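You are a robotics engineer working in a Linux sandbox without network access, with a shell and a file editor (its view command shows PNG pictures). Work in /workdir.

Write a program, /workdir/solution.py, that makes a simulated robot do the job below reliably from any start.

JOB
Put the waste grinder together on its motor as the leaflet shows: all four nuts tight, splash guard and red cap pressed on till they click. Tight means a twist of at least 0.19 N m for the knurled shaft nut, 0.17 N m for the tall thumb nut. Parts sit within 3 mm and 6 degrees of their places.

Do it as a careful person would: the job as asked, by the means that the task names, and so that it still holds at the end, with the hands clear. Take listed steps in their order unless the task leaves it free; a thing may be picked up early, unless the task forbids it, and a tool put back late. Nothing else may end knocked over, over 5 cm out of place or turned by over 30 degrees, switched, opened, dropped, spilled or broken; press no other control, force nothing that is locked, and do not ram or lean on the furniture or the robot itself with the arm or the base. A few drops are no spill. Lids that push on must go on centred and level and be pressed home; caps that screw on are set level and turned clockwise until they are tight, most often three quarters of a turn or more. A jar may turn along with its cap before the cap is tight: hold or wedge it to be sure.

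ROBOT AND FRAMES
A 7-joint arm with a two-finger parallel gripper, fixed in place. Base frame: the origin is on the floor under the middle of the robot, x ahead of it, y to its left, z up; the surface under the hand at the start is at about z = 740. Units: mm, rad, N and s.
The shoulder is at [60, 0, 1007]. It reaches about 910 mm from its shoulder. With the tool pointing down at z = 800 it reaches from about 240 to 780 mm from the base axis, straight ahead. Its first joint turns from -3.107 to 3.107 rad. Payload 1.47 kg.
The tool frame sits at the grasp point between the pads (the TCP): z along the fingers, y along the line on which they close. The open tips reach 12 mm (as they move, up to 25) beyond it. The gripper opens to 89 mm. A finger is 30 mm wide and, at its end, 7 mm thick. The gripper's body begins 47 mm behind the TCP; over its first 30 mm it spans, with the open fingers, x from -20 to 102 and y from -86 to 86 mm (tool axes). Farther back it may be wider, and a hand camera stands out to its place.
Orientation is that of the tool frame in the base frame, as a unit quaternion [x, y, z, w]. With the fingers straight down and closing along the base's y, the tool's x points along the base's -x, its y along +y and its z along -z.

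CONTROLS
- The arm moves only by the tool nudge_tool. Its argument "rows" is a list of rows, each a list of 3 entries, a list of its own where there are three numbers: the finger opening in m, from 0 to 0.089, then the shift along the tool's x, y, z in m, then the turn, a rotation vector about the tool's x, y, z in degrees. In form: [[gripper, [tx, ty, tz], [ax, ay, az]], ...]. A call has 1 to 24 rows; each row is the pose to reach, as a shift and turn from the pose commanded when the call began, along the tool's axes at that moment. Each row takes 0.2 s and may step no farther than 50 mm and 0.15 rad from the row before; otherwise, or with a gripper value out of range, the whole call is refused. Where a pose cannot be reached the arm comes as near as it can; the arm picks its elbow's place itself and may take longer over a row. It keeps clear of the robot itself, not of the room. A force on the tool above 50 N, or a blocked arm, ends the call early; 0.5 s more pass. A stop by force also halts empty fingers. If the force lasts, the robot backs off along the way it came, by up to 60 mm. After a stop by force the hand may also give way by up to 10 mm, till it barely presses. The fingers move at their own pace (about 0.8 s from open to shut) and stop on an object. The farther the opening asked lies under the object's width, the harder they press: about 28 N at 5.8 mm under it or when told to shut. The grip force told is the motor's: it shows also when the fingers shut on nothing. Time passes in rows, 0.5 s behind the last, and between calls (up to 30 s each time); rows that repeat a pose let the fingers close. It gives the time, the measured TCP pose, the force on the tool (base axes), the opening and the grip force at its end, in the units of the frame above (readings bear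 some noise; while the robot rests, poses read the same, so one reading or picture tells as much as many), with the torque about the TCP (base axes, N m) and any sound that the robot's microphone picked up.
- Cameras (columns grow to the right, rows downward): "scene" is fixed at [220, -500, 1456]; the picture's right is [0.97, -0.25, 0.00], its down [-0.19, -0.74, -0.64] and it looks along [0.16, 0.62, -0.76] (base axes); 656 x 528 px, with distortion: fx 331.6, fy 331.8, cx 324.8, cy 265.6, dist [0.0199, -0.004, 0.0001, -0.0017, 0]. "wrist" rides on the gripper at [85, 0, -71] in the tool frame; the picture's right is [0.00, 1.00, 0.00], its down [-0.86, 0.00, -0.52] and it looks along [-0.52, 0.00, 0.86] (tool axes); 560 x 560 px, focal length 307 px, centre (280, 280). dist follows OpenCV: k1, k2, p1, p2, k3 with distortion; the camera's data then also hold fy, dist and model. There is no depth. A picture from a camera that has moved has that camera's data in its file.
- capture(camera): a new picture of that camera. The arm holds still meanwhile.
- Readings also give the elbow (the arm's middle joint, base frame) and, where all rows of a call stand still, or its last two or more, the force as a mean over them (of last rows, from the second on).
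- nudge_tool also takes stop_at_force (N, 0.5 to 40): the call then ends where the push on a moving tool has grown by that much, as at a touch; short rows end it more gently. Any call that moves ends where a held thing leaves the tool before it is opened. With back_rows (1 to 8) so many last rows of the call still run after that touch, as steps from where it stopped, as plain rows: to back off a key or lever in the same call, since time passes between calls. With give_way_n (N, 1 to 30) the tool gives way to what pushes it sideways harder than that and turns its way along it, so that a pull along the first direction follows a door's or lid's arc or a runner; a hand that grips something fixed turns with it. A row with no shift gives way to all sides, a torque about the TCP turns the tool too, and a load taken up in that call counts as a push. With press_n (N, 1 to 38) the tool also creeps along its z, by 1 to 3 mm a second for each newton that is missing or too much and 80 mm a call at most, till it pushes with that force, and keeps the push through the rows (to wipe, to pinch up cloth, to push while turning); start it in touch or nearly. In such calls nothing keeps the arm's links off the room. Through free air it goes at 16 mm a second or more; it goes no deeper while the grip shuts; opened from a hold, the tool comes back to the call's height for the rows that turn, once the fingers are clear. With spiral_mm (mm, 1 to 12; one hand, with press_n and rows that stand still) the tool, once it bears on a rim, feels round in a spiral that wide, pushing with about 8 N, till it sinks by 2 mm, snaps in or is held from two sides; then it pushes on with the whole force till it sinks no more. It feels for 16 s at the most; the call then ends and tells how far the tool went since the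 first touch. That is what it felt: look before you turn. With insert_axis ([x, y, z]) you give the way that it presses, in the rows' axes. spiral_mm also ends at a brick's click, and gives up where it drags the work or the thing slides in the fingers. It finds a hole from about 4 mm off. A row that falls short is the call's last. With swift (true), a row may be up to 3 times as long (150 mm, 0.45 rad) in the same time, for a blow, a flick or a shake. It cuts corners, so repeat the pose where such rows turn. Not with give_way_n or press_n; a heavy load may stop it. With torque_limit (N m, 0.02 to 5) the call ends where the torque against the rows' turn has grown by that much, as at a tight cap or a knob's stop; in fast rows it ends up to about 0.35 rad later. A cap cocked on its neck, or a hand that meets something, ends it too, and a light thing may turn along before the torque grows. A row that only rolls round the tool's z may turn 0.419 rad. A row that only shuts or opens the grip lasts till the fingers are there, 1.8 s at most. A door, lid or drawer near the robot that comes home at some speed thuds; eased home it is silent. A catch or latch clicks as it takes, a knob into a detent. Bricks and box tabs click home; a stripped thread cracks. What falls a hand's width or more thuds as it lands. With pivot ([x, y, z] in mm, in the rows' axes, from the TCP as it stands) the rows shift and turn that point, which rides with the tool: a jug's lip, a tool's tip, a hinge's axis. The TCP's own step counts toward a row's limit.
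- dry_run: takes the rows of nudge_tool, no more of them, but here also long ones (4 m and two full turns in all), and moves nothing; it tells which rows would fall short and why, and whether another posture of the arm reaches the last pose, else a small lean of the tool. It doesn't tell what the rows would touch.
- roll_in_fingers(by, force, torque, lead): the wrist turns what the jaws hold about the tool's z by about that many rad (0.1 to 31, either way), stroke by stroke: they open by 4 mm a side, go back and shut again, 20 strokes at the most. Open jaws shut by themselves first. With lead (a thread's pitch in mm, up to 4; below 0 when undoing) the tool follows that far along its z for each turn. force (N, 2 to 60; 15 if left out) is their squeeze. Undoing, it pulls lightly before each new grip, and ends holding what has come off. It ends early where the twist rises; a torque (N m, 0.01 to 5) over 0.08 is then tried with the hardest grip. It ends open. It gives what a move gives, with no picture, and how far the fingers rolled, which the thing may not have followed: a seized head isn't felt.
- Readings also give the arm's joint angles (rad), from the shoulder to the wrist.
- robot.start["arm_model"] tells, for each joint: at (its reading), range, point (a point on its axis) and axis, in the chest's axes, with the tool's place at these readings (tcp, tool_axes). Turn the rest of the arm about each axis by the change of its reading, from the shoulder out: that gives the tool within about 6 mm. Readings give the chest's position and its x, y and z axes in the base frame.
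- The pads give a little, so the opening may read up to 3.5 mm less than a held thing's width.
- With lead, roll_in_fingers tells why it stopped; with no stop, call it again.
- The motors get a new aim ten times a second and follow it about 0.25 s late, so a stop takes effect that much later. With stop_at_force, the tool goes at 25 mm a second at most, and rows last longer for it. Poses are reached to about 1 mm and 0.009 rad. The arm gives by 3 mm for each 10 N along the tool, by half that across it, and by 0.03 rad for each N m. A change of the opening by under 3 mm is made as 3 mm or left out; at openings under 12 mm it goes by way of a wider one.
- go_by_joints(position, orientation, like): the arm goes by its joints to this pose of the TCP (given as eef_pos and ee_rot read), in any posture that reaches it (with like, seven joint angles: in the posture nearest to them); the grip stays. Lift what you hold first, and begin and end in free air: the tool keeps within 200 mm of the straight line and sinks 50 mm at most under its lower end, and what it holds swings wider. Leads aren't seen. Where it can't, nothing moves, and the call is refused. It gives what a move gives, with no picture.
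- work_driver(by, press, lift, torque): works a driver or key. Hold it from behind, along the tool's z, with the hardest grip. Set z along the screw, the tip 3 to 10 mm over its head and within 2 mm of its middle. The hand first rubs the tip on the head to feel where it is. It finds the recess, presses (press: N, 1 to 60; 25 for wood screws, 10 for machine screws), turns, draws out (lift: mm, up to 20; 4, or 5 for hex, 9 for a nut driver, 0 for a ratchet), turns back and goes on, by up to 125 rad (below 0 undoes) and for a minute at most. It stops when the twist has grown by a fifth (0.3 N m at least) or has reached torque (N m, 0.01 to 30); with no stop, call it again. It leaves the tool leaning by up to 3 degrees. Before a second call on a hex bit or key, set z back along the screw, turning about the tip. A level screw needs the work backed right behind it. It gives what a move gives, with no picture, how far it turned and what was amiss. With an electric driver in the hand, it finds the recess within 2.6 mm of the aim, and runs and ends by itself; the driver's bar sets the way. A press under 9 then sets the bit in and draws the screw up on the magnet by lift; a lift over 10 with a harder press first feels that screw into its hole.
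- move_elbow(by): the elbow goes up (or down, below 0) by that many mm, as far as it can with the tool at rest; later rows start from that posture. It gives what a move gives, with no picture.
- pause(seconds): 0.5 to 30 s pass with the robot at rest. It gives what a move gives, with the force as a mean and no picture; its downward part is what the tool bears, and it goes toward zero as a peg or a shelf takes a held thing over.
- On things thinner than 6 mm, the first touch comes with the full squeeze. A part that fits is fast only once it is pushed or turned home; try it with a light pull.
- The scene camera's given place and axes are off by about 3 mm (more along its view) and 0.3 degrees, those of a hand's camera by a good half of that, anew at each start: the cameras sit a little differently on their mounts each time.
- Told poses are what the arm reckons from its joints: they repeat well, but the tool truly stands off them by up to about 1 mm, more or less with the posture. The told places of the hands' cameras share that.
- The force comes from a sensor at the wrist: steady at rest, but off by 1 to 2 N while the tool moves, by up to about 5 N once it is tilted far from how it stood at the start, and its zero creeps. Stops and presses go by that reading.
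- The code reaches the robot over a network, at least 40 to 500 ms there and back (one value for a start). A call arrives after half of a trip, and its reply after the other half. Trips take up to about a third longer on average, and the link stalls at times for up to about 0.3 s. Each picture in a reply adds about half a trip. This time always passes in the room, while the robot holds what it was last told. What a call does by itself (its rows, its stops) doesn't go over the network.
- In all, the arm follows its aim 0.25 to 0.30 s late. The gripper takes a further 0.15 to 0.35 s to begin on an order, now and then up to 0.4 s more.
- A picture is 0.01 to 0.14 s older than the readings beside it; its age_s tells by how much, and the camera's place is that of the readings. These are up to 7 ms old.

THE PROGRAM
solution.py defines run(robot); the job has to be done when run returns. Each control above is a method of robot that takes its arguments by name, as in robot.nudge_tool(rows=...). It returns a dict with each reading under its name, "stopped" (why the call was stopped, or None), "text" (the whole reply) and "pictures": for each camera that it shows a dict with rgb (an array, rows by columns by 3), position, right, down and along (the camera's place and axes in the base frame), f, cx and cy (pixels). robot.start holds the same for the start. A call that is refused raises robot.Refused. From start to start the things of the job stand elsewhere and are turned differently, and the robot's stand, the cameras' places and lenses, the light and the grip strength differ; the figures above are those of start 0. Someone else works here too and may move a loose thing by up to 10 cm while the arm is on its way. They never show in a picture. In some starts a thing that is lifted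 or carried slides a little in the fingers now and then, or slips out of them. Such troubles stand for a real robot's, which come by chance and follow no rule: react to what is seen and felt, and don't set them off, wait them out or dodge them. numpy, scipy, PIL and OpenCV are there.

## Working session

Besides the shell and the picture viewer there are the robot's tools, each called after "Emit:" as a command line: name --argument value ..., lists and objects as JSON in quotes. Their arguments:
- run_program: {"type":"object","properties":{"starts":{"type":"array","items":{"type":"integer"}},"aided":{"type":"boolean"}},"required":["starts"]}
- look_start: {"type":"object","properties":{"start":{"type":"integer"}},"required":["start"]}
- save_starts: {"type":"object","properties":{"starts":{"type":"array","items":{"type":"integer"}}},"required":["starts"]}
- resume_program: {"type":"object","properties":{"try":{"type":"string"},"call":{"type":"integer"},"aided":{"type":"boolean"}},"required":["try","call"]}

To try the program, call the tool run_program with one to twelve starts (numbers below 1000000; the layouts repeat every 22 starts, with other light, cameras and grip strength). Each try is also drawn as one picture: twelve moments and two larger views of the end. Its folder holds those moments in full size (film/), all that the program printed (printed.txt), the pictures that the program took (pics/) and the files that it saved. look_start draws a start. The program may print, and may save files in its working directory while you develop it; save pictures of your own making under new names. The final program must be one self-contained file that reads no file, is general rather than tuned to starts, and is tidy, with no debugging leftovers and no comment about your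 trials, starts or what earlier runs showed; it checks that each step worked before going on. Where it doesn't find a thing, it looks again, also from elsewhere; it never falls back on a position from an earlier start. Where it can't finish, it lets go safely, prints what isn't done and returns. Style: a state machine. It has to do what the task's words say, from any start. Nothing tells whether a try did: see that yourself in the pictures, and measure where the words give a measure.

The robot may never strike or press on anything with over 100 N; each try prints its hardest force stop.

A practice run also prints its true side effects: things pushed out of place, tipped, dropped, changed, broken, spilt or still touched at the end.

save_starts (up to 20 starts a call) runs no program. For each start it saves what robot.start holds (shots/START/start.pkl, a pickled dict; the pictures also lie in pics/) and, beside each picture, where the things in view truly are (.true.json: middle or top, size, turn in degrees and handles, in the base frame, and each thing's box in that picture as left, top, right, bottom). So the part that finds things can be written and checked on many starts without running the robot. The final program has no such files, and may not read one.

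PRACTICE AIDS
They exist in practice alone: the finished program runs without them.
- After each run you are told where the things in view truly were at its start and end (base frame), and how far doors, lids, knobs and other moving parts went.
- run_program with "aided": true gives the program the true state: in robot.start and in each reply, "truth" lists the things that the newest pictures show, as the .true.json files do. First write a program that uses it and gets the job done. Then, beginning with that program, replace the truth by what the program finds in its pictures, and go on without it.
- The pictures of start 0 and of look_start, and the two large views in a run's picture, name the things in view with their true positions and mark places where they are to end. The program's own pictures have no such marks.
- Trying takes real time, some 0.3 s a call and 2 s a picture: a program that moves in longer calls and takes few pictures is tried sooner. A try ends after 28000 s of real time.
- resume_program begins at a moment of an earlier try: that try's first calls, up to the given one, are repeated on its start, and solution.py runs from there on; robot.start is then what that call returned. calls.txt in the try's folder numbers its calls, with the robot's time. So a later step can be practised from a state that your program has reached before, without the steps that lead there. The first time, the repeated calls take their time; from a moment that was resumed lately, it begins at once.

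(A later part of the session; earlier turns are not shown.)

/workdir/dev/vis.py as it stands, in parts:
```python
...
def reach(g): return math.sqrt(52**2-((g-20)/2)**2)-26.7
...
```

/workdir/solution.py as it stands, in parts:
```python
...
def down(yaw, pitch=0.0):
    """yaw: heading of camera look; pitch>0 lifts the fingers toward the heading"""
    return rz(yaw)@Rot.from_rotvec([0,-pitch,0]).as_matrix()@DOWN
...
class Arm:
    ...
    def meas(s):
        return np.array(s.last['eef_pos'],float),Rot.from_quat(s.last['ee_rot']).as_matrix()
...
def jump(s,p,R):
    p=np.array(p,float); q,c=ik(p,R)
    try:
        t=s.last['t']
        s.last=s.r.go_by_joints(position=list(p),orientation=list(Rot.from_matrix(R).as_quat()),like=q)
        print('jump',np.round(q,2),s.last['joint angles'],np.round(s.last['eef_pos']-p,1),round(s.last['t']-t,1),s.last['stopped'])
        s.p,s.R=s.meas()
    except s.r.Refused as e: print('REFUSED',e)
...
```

View /workdir/tmp/a.png

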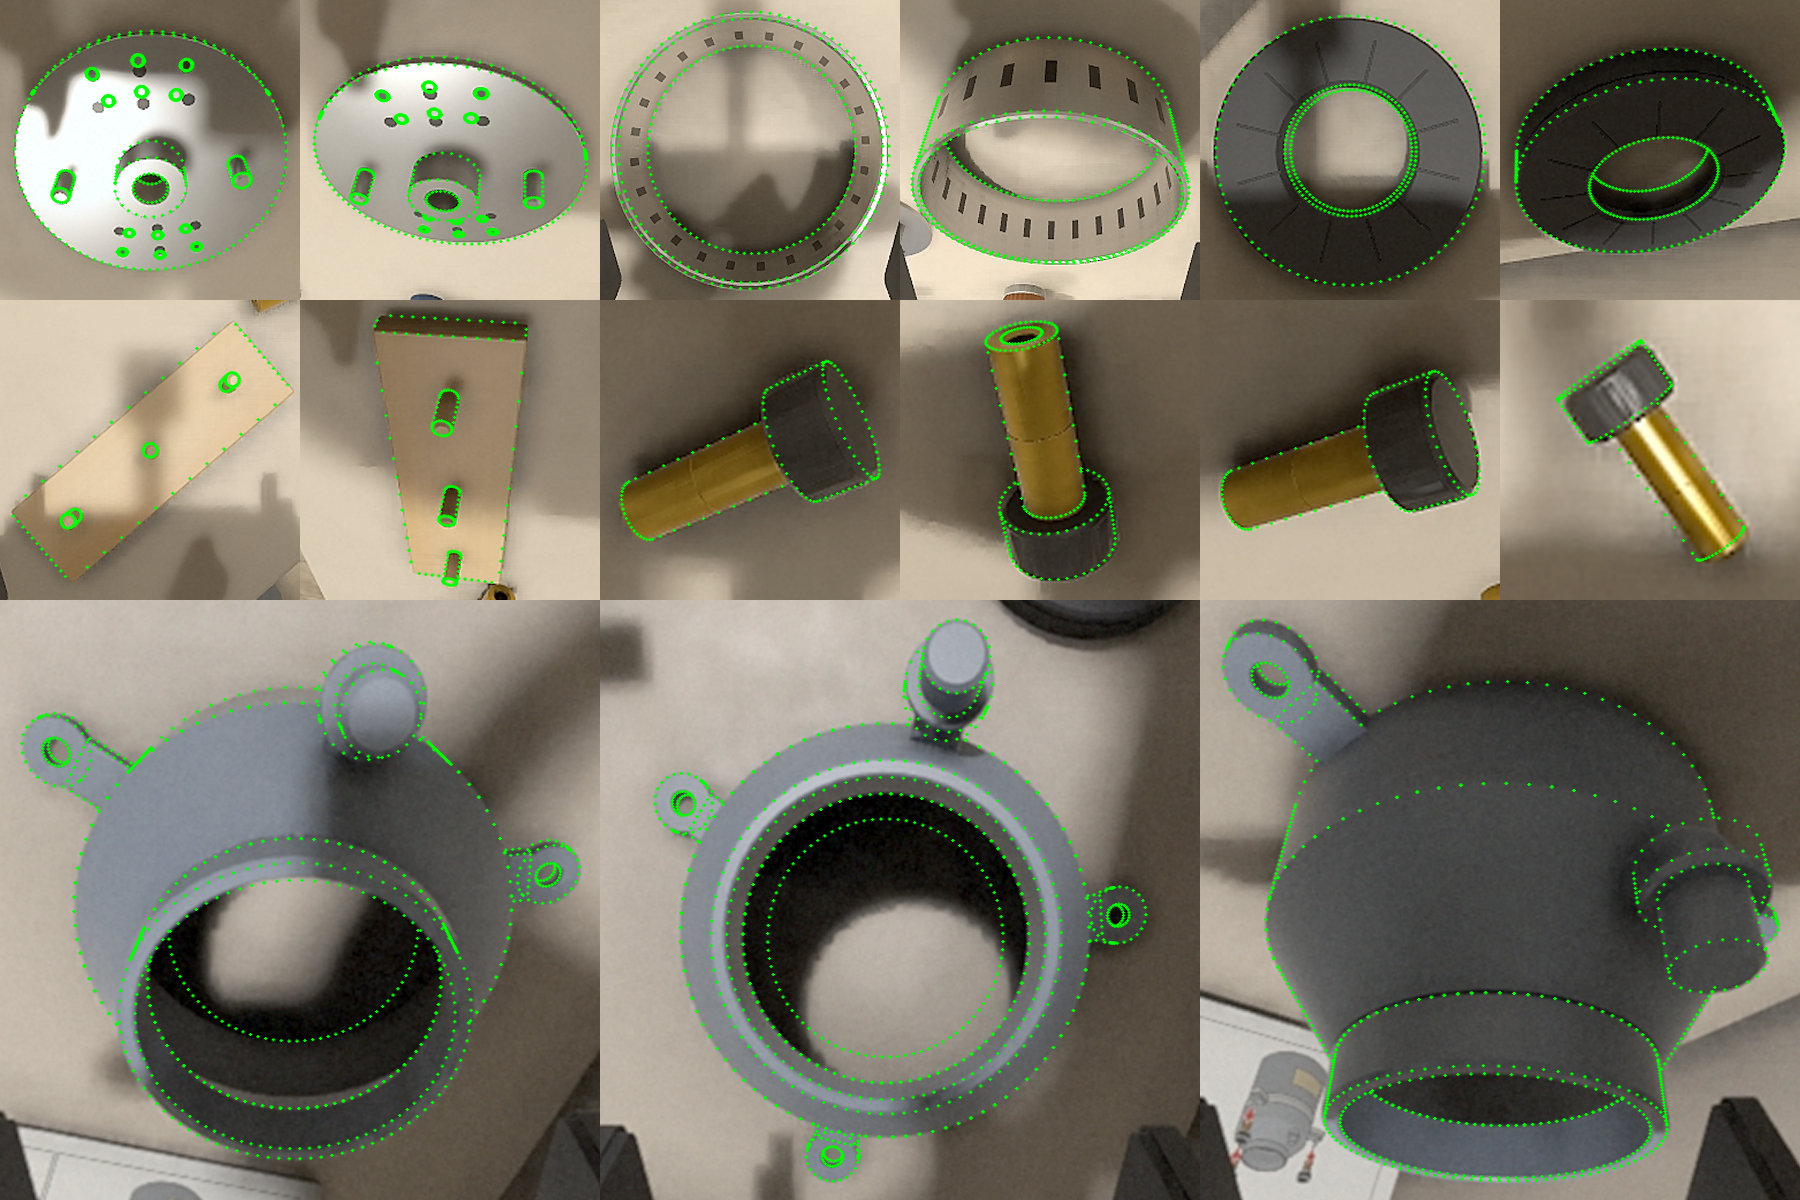

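```bash
cd /workdir
mkdir -p src; cat > src/10_geometry.py <<'E'
"""Puts the waste grinder together on its motor, in the order of its leaflet.

Lengths are in mm and angles in rad. A pose is a 4 x 4 matrix; most helpers take stacks of them.
The bench frame sits under the motor's axis, with x toward the rear stud and z up.
"""
import math
from dataclasses import dataclass, field

import cv2
import numpy as np
from scipy.spatial.transform import Rotation

TABLE = 740.0
TURN = 2 * math.pi


class Trouble(Exception):
    """A step did not work; the state machine looks again and goes on from what it sees."""


# ---------------------------------------------------------------- poses

def unit(v):
    v = np.asarray(v, float)
    return v / np.maximum(np.linalg.norm(v, axis=-1, keepdims=True), 1e-9)


def wrap(angle):
    return (angle + math.pi) % TURN - math.pi


def shift(x=0.0, y=0.0, z=0.0):
    x, y, z = np.broadcast_arrays(x, y, z)
    pose = np.tile(np.eye(4), x.shape + (1, 1))
    pose[..., :3, 3] = np.stack([x, y, z], -1)
    return pose


def about(axis, angle):
    angle = np.asarray(angle, float)
    i, j = (axis + 1) % 3, (axis + 2) % 3
    pose = np.tile(np.eye(4), angle.shape + (1, 1))
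    pose[..., i, i] = pose[..., j, j] = np.cos(angle)
    pose[..., j, i] = np.sin(angle)
    pose[..., i, j] = -np.sin(angle)
    return pose


def rx(angle):
    return about(0, angle)


def ry(angle):
    return about(1, angle)


def rz(angle):
    return about(2, angle)


def inv(pose):
    return np.linalg.inv(pose)


def twist(step):
    """The pose for three shifts and a rotation vector."""
    pose = shift(*step[:3])
    pose[:3, :3] = Rotation.from_rotvec(step[3:]).as_matrix()
    return pose


def untwist(pose):
    return np.r_[pose[:3, 3], Rotation.from_matrix(pose[:3, :3]).as_rotvec()]


def apply(pose, points):
    """Points (n x 3) moved by a pose or by each of a stack of poses."""
    return points @ np.swapaxes(pose[..., :3, :3], -1, -2) + pose[..., None, :3, 3]


def heading_of(pose):
    return math.atan2(pose[1, 0], pose[0, 0])


def tilt_of(pose):
    return math.acos(np.clip(pose[2, 2], -1, 1))


def apart(a, b):
    """Level distance between two poses."""
    return float(np.linalg.norm(a[:2, 3] - b[:2, 3]))


def circle(count):
    return np.arange(count) * TURN / count


def facing(heading, lean=0.0):
    """The tool with its camera toward `heading`, and its fingers leaning that way from straight down."""
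    return rz(heading) @ ry(-np.asarray(lean)) @ rx(math.pi)


# ---------------------------------------------------------------- solids

class Tube:
    """An upright cylinder or cone, with or without a bore."""

    def __init__(self, radius, low, high, bore=0.0, x=0.0, y=0.0, top=None):
        self.radius, self.low, self.high, self.bore = radius, low, high, bore
        self.top = radius if top is None else top
        self.foot = np.array([x, y, 0.0])
        self.middle = np.array([x, y, (low + high) / 2])
        self.size = math.hypot(radius, (high - low) / 2)

    def radius_at(self, z):
        return self.radius + (self.top - self.radius) * (z - self.low) / (self.high - self.low)

    def distance(self, points):
        r = np.hypot(points[..., 0] - self.foot[0], points[..., 1] - self.foot[1])
        z = points[..., 2]
        slope = math.cos(math.atan2(self.top - self.radius, self.high - self.low))
        side = (r - self.radius_at(np.clip(z, self.low, self.high))) * slope
        if self.bore:
            side = np.maximum(side, self.bore - r)
        end = np.maximum(self.low - z, z - self.high)
        return np.hypot(np.maximum(side, 0), np.maximum(end, 0)) + np.minimum(np.maximum(side, end), 0)

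    def edges(self, eye):
        """Points and tangents on the rims, and on the contour as seen from `eye`."""
        rims = [(self.radius, self.low), (self.top, self.high)]
        if self.bore:
            rims += [(self.bore, self.low), (self.bore, self.high)]
        points, tangents = [], []
        for radius, z in rims:
            a = circle(int(np.clip(radius * 3, 12, 100)))
            points.append(self.foot + np.stack([radius * np.cos(a), radius * np.sin(a), z + 0 * a], 1))
            tangents.append(np.stack([-np.sin(a), np.cos(a), 0 * a], 1))
        ray = eye - self.foot
        graze = self.radius_at(ray[2]) / max(math.hypot(ray[0], ray[1]), 1e-6)
        count = int((self.high - self.low) / 2.5)
        if abs(graze) < 1 and count:
            along = (np.arange(count)[:, None] + 0.5) / count
            for side in (1, -1):
                a = math.atan2(ray[1], ray[0]) + side * math.acos(graze)
                out = np.array([math.cos(a), math.sin(a), 0])
                line = out * (self.top - self.radius) + [0, 0, self.high - self.low]
                points.append(self.foot + out * self.radius + [0, 0, self.low] + along * line)
                tangents.append(np.tile(unit(line), (count, 1)))
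        return np.vstack(points), np.vstack(tangents)


class Bar:
    """A box between the given x, y and z limits of its own frame."""

    def __init__(self, xs, ys, zs, frame=np.eye(4)):
        self.low, self.high = np.array([xs, ys, zs], float).T
        self.frame, self.back = frame, inv(frame)
        self.middle = apply(frame, (self.low + self.high)[None] / 2)[0]
        self.size = np.linalg.norm(self.high - self.low) / 2

    def distance(self, points):
        local = points @ self.back[:3, :3].T + self.back[:3, 3]
        out = np.maximum(self.low - local, local - self.high)
        return np.linalg.norm(np.maximum(out, 0), axis=-1) + np.minimum(out.max(-1), 0)

    def edges(self, eye):
        points, tangents = [], []
        span = self.high - self.low
        for axis in range(3):
            count = int(min(span[axis] / 2, 30))
            for corner in ((0, 0), (0, 1), (1, 0), (1, 1)):
                share = np.zeros((count, 3))
                share[:, axis] = (np.arange(count) + 1) / (count + 1)
                share[:, [(axis + 1) % 3, (axis + 2) % 3]] = corner
                points.append(self.low + share * span)
                tangents.append(np.tile(self.frame[:3, axis], (count, 1)))
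        return apply(self.frame, np.vstack(points)), np.vstack(tangents)
E
cat > src/20_parts.py <<'E'


# ---------------------------------------------------------------- the parts

EARS = (0.0, math.radians(110), -math.radians(110))
STUD_CIRCLE, PIN_CIRCLE, INLET_CIRCLE, PEG_PITCH = 82.0, 33.0, 66.0, 42.0
FLOOR, RIM, STUD_TOP, SHAFT_TOP = 102.0, 114.0, 135.0, 149.0
STUDS = [(STUD_CIRCLE * math.cos(a), STUD_CIRCLE * math.sin(a)) for a in EARS]

SOLIDS = {
    "motor": [Tube(62, 96, RIM, 59), Tube(59, 0, FLOOR), Tube(6, FLOOR, 135), Tube(3.6, 135, SHAFT_TOP)]
    + [Bar((61, 91), (-8.7, 8.7), (106, RIM), rz(a)) for a in EARS]
    + [Tube(3, RIM, STUD_TOP, 0, x, y) for x, y in STUDS],
    "seal": [Tube(15, 0, 9, 6.3)],
    "spacer": [Tube(11, 0, 10, 6.3)],
    "plate": [Tube(52, 0, 4), Tube(13, 4, 16.5, 6.3)]
    + [Tube(3.2, 4, 16.5, 0, x) for x in (PIN_CIRCLE, -PIN_CIRCLE)],
    "lug": [Tube(8, 0, 11, 4), Bar((6, 16.6), (-5.3, 5.3), (0, 11))],
    "shaft nut": [Tube(12.8, 0, 16, 4.2)],
    "ring": [Tube(57, 0, 40, 54.2)],
    "hopper": [Tube(62, 0, 34), Tube(62, 34, 66, 36, top=39.5), Tube(39.5, 66, 81.5, 36),
               Tube(11, 50, 54.5, 0, -INLET_CIRCLE), Tube(7.6, 54.5, 70.3, 0, -INLET_CIRCLE)]
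    + [Bar((61, 75), (-7.8, 7.8), (0, 5), rz(a)) for a in EARS]
    + [Tube(9.7, 0, 5, 3.8, x, y) for x, y in STUDS],
    "thumb nut": [Tube(7, 0, 40, 3.6), Tube(12.5, 40, 53.6)],
    "guard": [Tube(45, 0, 14.7, 22)],
    "cap": [Tube(11, 0, 18.6)],
    "holder": [Bar((-62, 62), (-20, 20), (0, 8.5))]
    + [Tube(2.7, 8.5, 22, 0, x) for x in (-PEG_PITCH, 0, PEG_PITCH)],
}

# What to keep clear of, in the bench frame: the wall, the leaflet and the next job's things.
ROOM = [
    Bar((-900, 900), (335, 700), (-700, 900)),
    Bar((0, 200), (-340, 335), (0, 310), shift(189) @ ry(math.radians(31.5))),
    Bar((45, 400), (-900, -388), (0, 112)),
    Bar((-244, 45), (-900, -393), (0, 42)),
]
WORK_AREA = ((-250, 215), (-395, 330))


@dataclass(eq=False)
class Thing:
    """A part as it was seen."""
    kind: str
    pose: np.ndarray
    score: float = 1.0
    views: list = field(default_factory=list)

    @property
    def solids(self):
        return SOLIDS[self.kind]
E
cat > src/40_arm.py <<'E'


# ---------------------------------------------------------------- the arm's shape and reach

SHOULDER = np.array([60.0, 0.0, 1007.0])
UPPER_ARM, FOREARM, HAND = (52.5, 0.0, 293.0), (-77.5, 0.0, 342.5), (-76.0, 0.0, 246.8)
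JOINT_LIMITS = np.array([[-3.0, -1.95, -3.0, 0.0, -2.9, -1.6, -2.98], [3.0, 2.0, 3.0, 3.1, 2.9, 3.05, 2.98]])
STRETCH = 645.0
COLUMN = Tube(100, 0, 1090, 0, SHOULDER[0])


def chain(joints):
    """Elbow, wrist and tool poses for joint angles."""
    q = np.moveaxis(joints, -1, 0)
    elbow = shift(*SHOULDER) @ rz(q[0]) @ ry(q[1]) @ rz(q[2]) @ shift(*UPPER_ARM)
    wrist = elbow @ ry(q[3]) @ shift(*FOREARM)
    return elbow, wrist, wrist @ rz(q[4]) @ ry(q[5]) @ shift(*HAND) @ rz(q[6] + math.pi)


def posture(tools):
    """Elbow-up joint angles for tool poses, the wrist's place from the shoulder, and whether they work."""
    upper, fore = np.linalg.norm(UPPER_ARM), np.linalg.norm(FOREARM)
    upper_skew, fore_skew = math.atan2(UPPER_ARM[0], UPPER_ARM[2]), math.atan2(FOREARM[0], FOREARM[2])
    target, axis = tools[..., :3, 3] - SHOULDER, tools[..., :3, 2]
    inward = -target * [1, 1, 0]
    side = unit(inward - axis * (inward * axis).sum(-1, keepdims=True))
    for _ in range(14):
        wrist = target - HAND[2] * axis - HAND[0] * side
        q1 = np.arctan2(wrist[..., 1], wrist[..., 0])
        bend = np.arccos(np.clip(((wrist ** 2).sum(-1) - upper ** 2 - fore ** 2) / (2 * upper * fore), -1, 1))
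        q2 = (np.arctan2(np.hypot(wrist[..., 0], wrist[..., 1]), wrist[..., 2]) - upper_skew
              - np.arctan2(fore * np.sin(bend), upper + fore * np.cos(bend)))
        q4 = bend + upper_skew - fore_skew
        forearm = rz(q1) @ ry(q2 + q4)
        rest = np.swapaxes(forearm[..., :3, :3], -1, -2) @ tools[..., :3, :3]
        q5 = np.arctan2(rest[..., 1, 2], rest[..., 0, 2])
        q6 = np.arccos(np.clip(rest[..., 2, 2], -1, 1))
        side = unit(side + (forearm @ rz(q5) @ ry(q6))[..., :3, 0])
    q7 = np.arctan2(-rest[..., 2, 1], rest[..., 2, 0])
    joints = np.stack([q1, q2, 0 * q1, q4, q5, q6, q7], -1)
    good = np.all((joints > JOINT_LIMITS[0]) & (joints < JOINT_LIMITS[1]), -1) & (q6 > 0.3) & (np.abs(q5) < 1.9)
    good &= np.linalg.norm(wrist, axis=-1) < STRETCH + 0.5
    good &= np.linalg.norm(chain(joints)[2][..., :3, 3] - tools[..., :3, 3], axis=-1) < 2
    return joints, wrist, good


def drawn_in(tools):
    """The poses, shifted toward the shoulder as far as they are out of reach."""
    tools = np.array(tools)
    for _ in range(2):
        wrist = posture(tools)[1]
        spare = np.hypot(wrist[..., 0], wrist[..., 1]) - np.sqrt(np.maximum(STRETCH ** 2 - wrist[..., 2] ** 2, 0))
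        tools[..., :3, 3] -= unit(wrist * [1, 1, 0]) * np.maximum(spare, 0)[..., None]
    return tools


def hand_balls(opening):
    """Balls (x, y, z, radius) that stand for the fingers, the gripper and its camera, in the tool frame."""
    tip, balls = tip_reach(opening), []
    for side in (1, -1):
        for back, faces in ((0, (0, 7)), (8, (0, 7)), (16, (0, 13)), (28, (0, 13)), (42, (0, 16))):
            balls += [(x, side * (opening / 2 + y), tip - back, 0) for x in (-15, -7.5, 0, 7.5, 15) for y in faces]
        for out, z in ((16, tip - 54), (26, -48), (27, -62)):
            balls += [(x, side * (opening / 2 + out), z, 17) for x in (-7, 7)]
        balls += [(x, side * 33, z, 24) for x, z in ((0, -68), (-6, -90), (6, -90), (-14, -118), (14, -118))]
        balls += [(-44, side * 12, z, 20) for z in (-108, -130)]
    balls += [(0, 0, -68, 24), (0, 0, -95, 32), (91, 0, -81, 25), (66, 0, -96, 14), (44, 0, -108, 14)]
    balls += [(0, 0, z, 47) for z in (-150, -180, -210, -245)]
    return np.array(balls, float)


def skin(kind):
    """Points on a part's edges, to check its way."""
    return np.vstack([solid.edges(np.array([0, 0, 1e4]))[0][::4] for solid in SOLIDS[kind]])


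def clearances(tools, joints, balls, obstacles):
    """For each pose, the room that the hand and the forearm leave to the table and to each obstacle."""
    elbow, wrist, _ = chain(joints)
    ends = [elbow[..., :3, 3], wrist[..., :3, 3], tools[..., :3, 3] - HAND[2] * tools[..., :3, 2]]
    links = np.stack([a + (b - a) * t for a, b in zip(ends, ends[1:]) for t in (0, 0.25, 0.5, 0.75)], -2)
    hand = apply(tools, balls[:, :3])
    points = np.concatenate([hand, links], -2)
    radii = np.r_[balls[:, 3], [72.0] * 4, [58.0] * 4]
    rooms = [(points[..., 2] - TABLE - radii).min(-1), (COLUMN.distance(hand) - balls[:, 3]).min(-1)]
    low, high = (points - radii[:, None]).reshape(-1, 3).min(0), (points + radii[:, None]).reshape(-1, 3).max(0)
    for pose, solids in obstacles:
        local = None
        for solid in solids:
            middle = apply(pose, solid.middle[None])[0]
            if np.linalg.norm(middle - np.clip(middle, low, high)) < solid.size + 25:
                local = apply(inv(pose), points) if local is None else local
                rooms.append((solid.distance(local) - radii).min(-1))
    return np.stack(rooms, -1)


# ---------------------------------------------------------------- the arm's controls

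def line(start, end, stride=45.0, swing=0.14):
    """Evenly spaced poses on the straight way from `start` (left out) to `end`."""
    step = untwist(inv(start) @ end)
    count = max(1, math.ceil(np.linalg.norm(step[:3]) / stride), math.ceil(np.linalg.norm(step[3:]) / swing))
    return [start @ twist(step * k / count) for k in range(1, count + 1)]


class Arm:
    """Turns absolute poses into the robot's relative rows and keeps its readings."""

    def __init__(self, robot):
        self.robot = robot
        self.jaw = 89.0
        self.sounds = ""
        self.read(robot.start)

    def read(self, reply):
        self.reply = reply
        self.pose = shift(*reply["eef_pos"])
        self.pose[:3, :3] = Rotation.from_quat(reply["ee_rot"]).as_matrix()
        self.force, self.moment = np.array(reply["contact_force"]), np.array(reply["moment"])
        self.opening, self.joints = reply["opening"], np.array(reply["joint angles"])
        self.stopped = reply["stopped"]
        self.sounds += "".join(row for row in reply["text"].splitlines() if "sound" in row or "heard" in row)

    def follow(self, poses, jaw=None, **options):
        """Goes through the poses, a row each; returns why it stopped early, or None."""
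        self.jaw = self.jaw if jaw is None else float(np.clip(jaw, 0, 89))
        aim = self.pose
        for first in range(0, len(poses), 24):
            batch = poses[first:first + 24]
            steps = [untwist(inv(aim) @ pose) for pose in batch]
            rows = [[self.jaw / 1000, (s[:3] / 1000).tolist(), np.degrees(s[3:]).tolist()] for s in steps]
            self.read(self.robot.nudge_tool(rows=rows, **options))
            if self.stopped:
                return self.stopped
            aim = batch[-1]
        return None

    def move(self, pose, stride=45.0, **options):
        return self.follow(line(self.pose, pose, stride), **options)

    def settle(self, pose, within=0.3):
        """Takes out what the last move left over."""
        for _ in range(3):
            error = untwist(inv(self.pose) @ pose)
            if np.linalg.norm(error[:3]) < within and np.linalg.norm(error[3:]) < 0.006:
                break
            self.move(pose)

    def set_jaw(self, opening):
        self.follow([self.pose], jaw=opening)

    def rest(self):
        """The force at rest."""
        self.follow([self.pose] * 2)
        return self.force

    def square_up(self, pose):
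        """Goes to a pose in the elbow-up posture."""
        self.read(self.robot.go_by_joints(
            position=pose[:3, 3].tolist(), orientation=Rotation.from_matrix(pose[:3, :3]).as_quat().tolist(),
            like=posture(pose)[0].tolist()))

    def picture(self):
        return View(self.robot.capture(camera="wrist")["pictures"]["wrist"], self.opening)
E
cat > src/30_view.py <<'E'


# ---------------------------------------------------------------- pictures

CAMERA = np.array([[0, -0.856, -0.517, 85.0], [1, 0, 0, 0], [0, -0.517, 0.856, -70.3], [0, 0, 0, 1]])
RAY_STEPS = np.r_[0.6, 1.3, 2:20:1.5, 20:170:4.0]


def tip_reach(opening):
    """How far the fingertips stand beyond the TCP; they swing out as the fingers close."""
    return math.sqrt(52 ** 2 - ((opening - 20) / 2) ** 2) - 26.7


def outline(solids, eye):
    """Points and tangents of the edges that show from `eye`."""
    points, tangents = (np.vstack(each) for each in zip(*(solid.edges(eye) for solid in solids)))
    rays = points[:, None] + unit(eye - points)[:, None] * RAY_STEPS[:, None]
    shown = np.all([solid.distance(rays).min(1) > 0.02 for solid in solids], 0)
    return points[shown], tangents[shown]


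class View:
    """A picture of the wrist camera, with the camera's pose."""

    def __init__(self, picture, opening):
        self.rgb, self.opening = picture["rgb"], opening
        self.focus, self.centre = picture["f"], np.array([picture["cx"], picture["cy"]])
        self.told = shift(*picture["position"])
        axes = np.array([picture["right"], picture["down"], picture["along"]])
        self.told[:3, :3] = Rotation.from_matrix(axes.T).as_matrix()
        self.tool = self.told @ inv(CAMERA)
        self.smooth = cv2.GaussianBlur(self.rgb.astype(np.float32), (0, 0), 0.7)
        self.free = self.beside_fingers(opening)
        self.correct(np.eye(4))

    def correct(self, mount):
        """Sets how the camera truly sits, against where it is said to sit."""
        self.pose = self.told @ mount
        self.back, self.eye = inv(self.pose), self.pose[:3, 3]

    def beside_fingers(self, opening):
        free = np.ones(self.rgb.shape[:2], np.uint8)
        free[505:] = 0
        blocks = [(15, 0, 6.5, 18, 0), (15, 0, 13, 45, 16), (18, 2, 20, 62, 40), (18, 0, 55, 85, 58)]
        for side in (1, -1):
            for half, inner, outer, far, near in blocks:
                corners = np.array([[x, side * (opening / 2 + y), tip_reach(opening) - z]
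                                    for x in (half, -half) for y in (inner, outer) for z in (far, near)])
                local = apply(inv(CAMERA), corners)
                pixels = self.centre + self.focus * local[:, :2] / local[:, 2:]
                cv2.fillConvexPoly(free, cv2.convexHull(pixels.astype(np.int32)), 0)
        return cv2.erode(free, np.ones((13, 13), np.uint8), borderValue=0)

    def project(self, points):
        local = points @ self.back[:3, :3].T + self.back[:3, 3]
        return self.centre + self.focus * local[..., :2] / np.maximum(local[..., 2:], 1e-3)

    def on_plane(self, pixels, z):
        """Where the pixels' rays meet the level plane at height z."""
        pixels = np.asarray(pixels, float)
        rays = np.concatenate([(pixels - self.centre) / self.focus, np.ones(pixels.shape[:-1] + (1,))], -1)
        rays = rays @ self.pose[:3, :3].T
        return self.eye + rays * (z - self.eye[2]) / np.minimum(rays[..., 2:], -1e-3)

    @staticmethod
    def sample(image, pixels):
        pixels = np.clip(pixels, -9, 9999).astype(np.float32)
        grid = pixels.reshape(len(pixels), -1, 2)
        values = cv2.remap(image, grid[..., 0], grid[..., 1], cv2.INTER_LINEAR)
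        return values.reshape(pixels.shape[:-1] + image.shape[2:])
E
cat > build.sh <<'E'
#!/bin/sh
cd /workdir; cat src/*.py "$@" > solution.py
E
chmod +x build.sh
cat > dev/survey.py <<'E'

import pickle
def run(robot):
    a=Arm(robot); pics=[]
    def snap(n):
        r=robot.capture(camera='wrist'); pics.append((n,r['pictures']['wrist'],a.opening,r['truth']))
    pics.append(('start',robot.start['pictures']['wrist'],a.opening,robot.start['truth']))
    p=a.pose[:3,3]-SHOULDER; az=math.atan2(p[1],p[0])
    home=shift(*SHOULDER)@rz(az)@shift(270,0,150)
    near=a.pose.copy(); near[:3,3]=home[:3,3]
    a.move(near)
    try: a.square_up(home@facing(0))
    except robot.Refused as e: print('REFUSED',e)
    print(np.round(a.joints,2),a.stopped)
    a.square_up(shift(*SHOULDER)@rz(az*.7)@shift(400,0,200)@facing(0,.7)); snap('high')
    m=[t for P in pics for t in P[3] if t['name']=='grinder motor']
    if m: m=m[0]; B=shift(m['centre'][0],m['centre'][1],740)@rz(math.radians(m['yaw']+90))@shift(-14.5)
    else: B=shift(60,0,740)@rz(math.pi/4)@shift(650.5,-7); print('no motor')
    def azim(P): return math.atan2(P[1,3],P[0,3]-60)
    def go(T):
        q0=posture(a.pose)[0]; q1,_,ok=posture(T)
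        P=chain(q0+(q1-q0)*np.linspace(0,1,200)[:,None])[2]; out=[a.pose]
        for i in range(1,200):
            s=untwist(inv(out[-1])@P[i])
            if np.linalg.norm(s[:3])>38 or np.linalg.norm(s[3:])>.11: out.append(P[i])
        r=a.follow(out[1:]+[T]); e=untwist(inv(T)@a.pose)
        print(ok,r,np.round(e[:3],1),np.round(e[3:],3),np.round(a.joints-q1,2))
    for k,(x,y) in enumerate([(-170,-220),(-170,130),(50,130),(50,-170)]):
        C=B@shift(x,y,390); d=C[:3,3]-SHOULDER; r=math.hypot(d[0],d[1])
        C=shift(*SHOULDER)@rz(azim(C))@shift(max(r,380),0,d[2])
        T=C@facing(0,.543); T=shift(*(C[:3,3]-(T@CAMERA)[:3,3]))@T
        go(drawn_in(T)); snap(f's{k}')
    T=drawn_in(shift(B[0,3],B[1,3],945)@facing(azim(B)))
    for k,s in enumerate((-2.1,0,2.1)):
        go(T@rz(s))
        if k==1:
            for i in range(3): a.move(T@rz(s)); print('   settle',np.round(untwist(inv(T)@a.pose),3))
        snap(f'c{k}')
    pickle.dump(pics,open('survey.pkl','wb'))
E
./build.sh dev/survey.py; python3 - <<'E'
exec(open('/workdir/solution.py').read())
q=np.array([-1.833, -1.239, 0.726, 2.046, 0.799, 2.07, 2.049]);print(np.round(chain(q)[2],2))
T=shift(500,100,800)@facing(circle(8),.5);print(np.round(posture(T)[0],2),posture(T)[2])
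E
```

```text
[[-1.00000e+00  0.00000e+00  0.00000e+00  3.72540e+02]
 [ 0.00000e+00  1.00000e+00 -0.00000e+00 -4.00800e+01]
 [-0.00000e+00 -0.00000e+00 -1.00000e+00  1.10465e+03]
 [ 0.00000e+00  0.00000e+00  0.00000e+00  1.00000e+00]]
[[ 0.08  0.15  0.    2.55 -2.59  0.07  2.66]
 [ 0.25  0.14  0.    2.5   1.34  0.25 -1.82]
 [ 0.05  0.25  0.    2.3   0.8   0.73 -2.16]
 [ 0.06  0.43  0.    1.98  0.41  1.11 -2.56]
 [ 0.18  0.55  0.    1.78  0.09  1.31 -3.01]
 [ 0.33  0.51  0.    1.84 -0.22  1.25  2.8 ]
 [ 0.41  0.35  0.    2.12 -0.56  0.96  2.38]
 [ 0.34  0.18  0.    2.42 -1.01  0.54  2.01]] [False False  True  True False  True  True  True]
```

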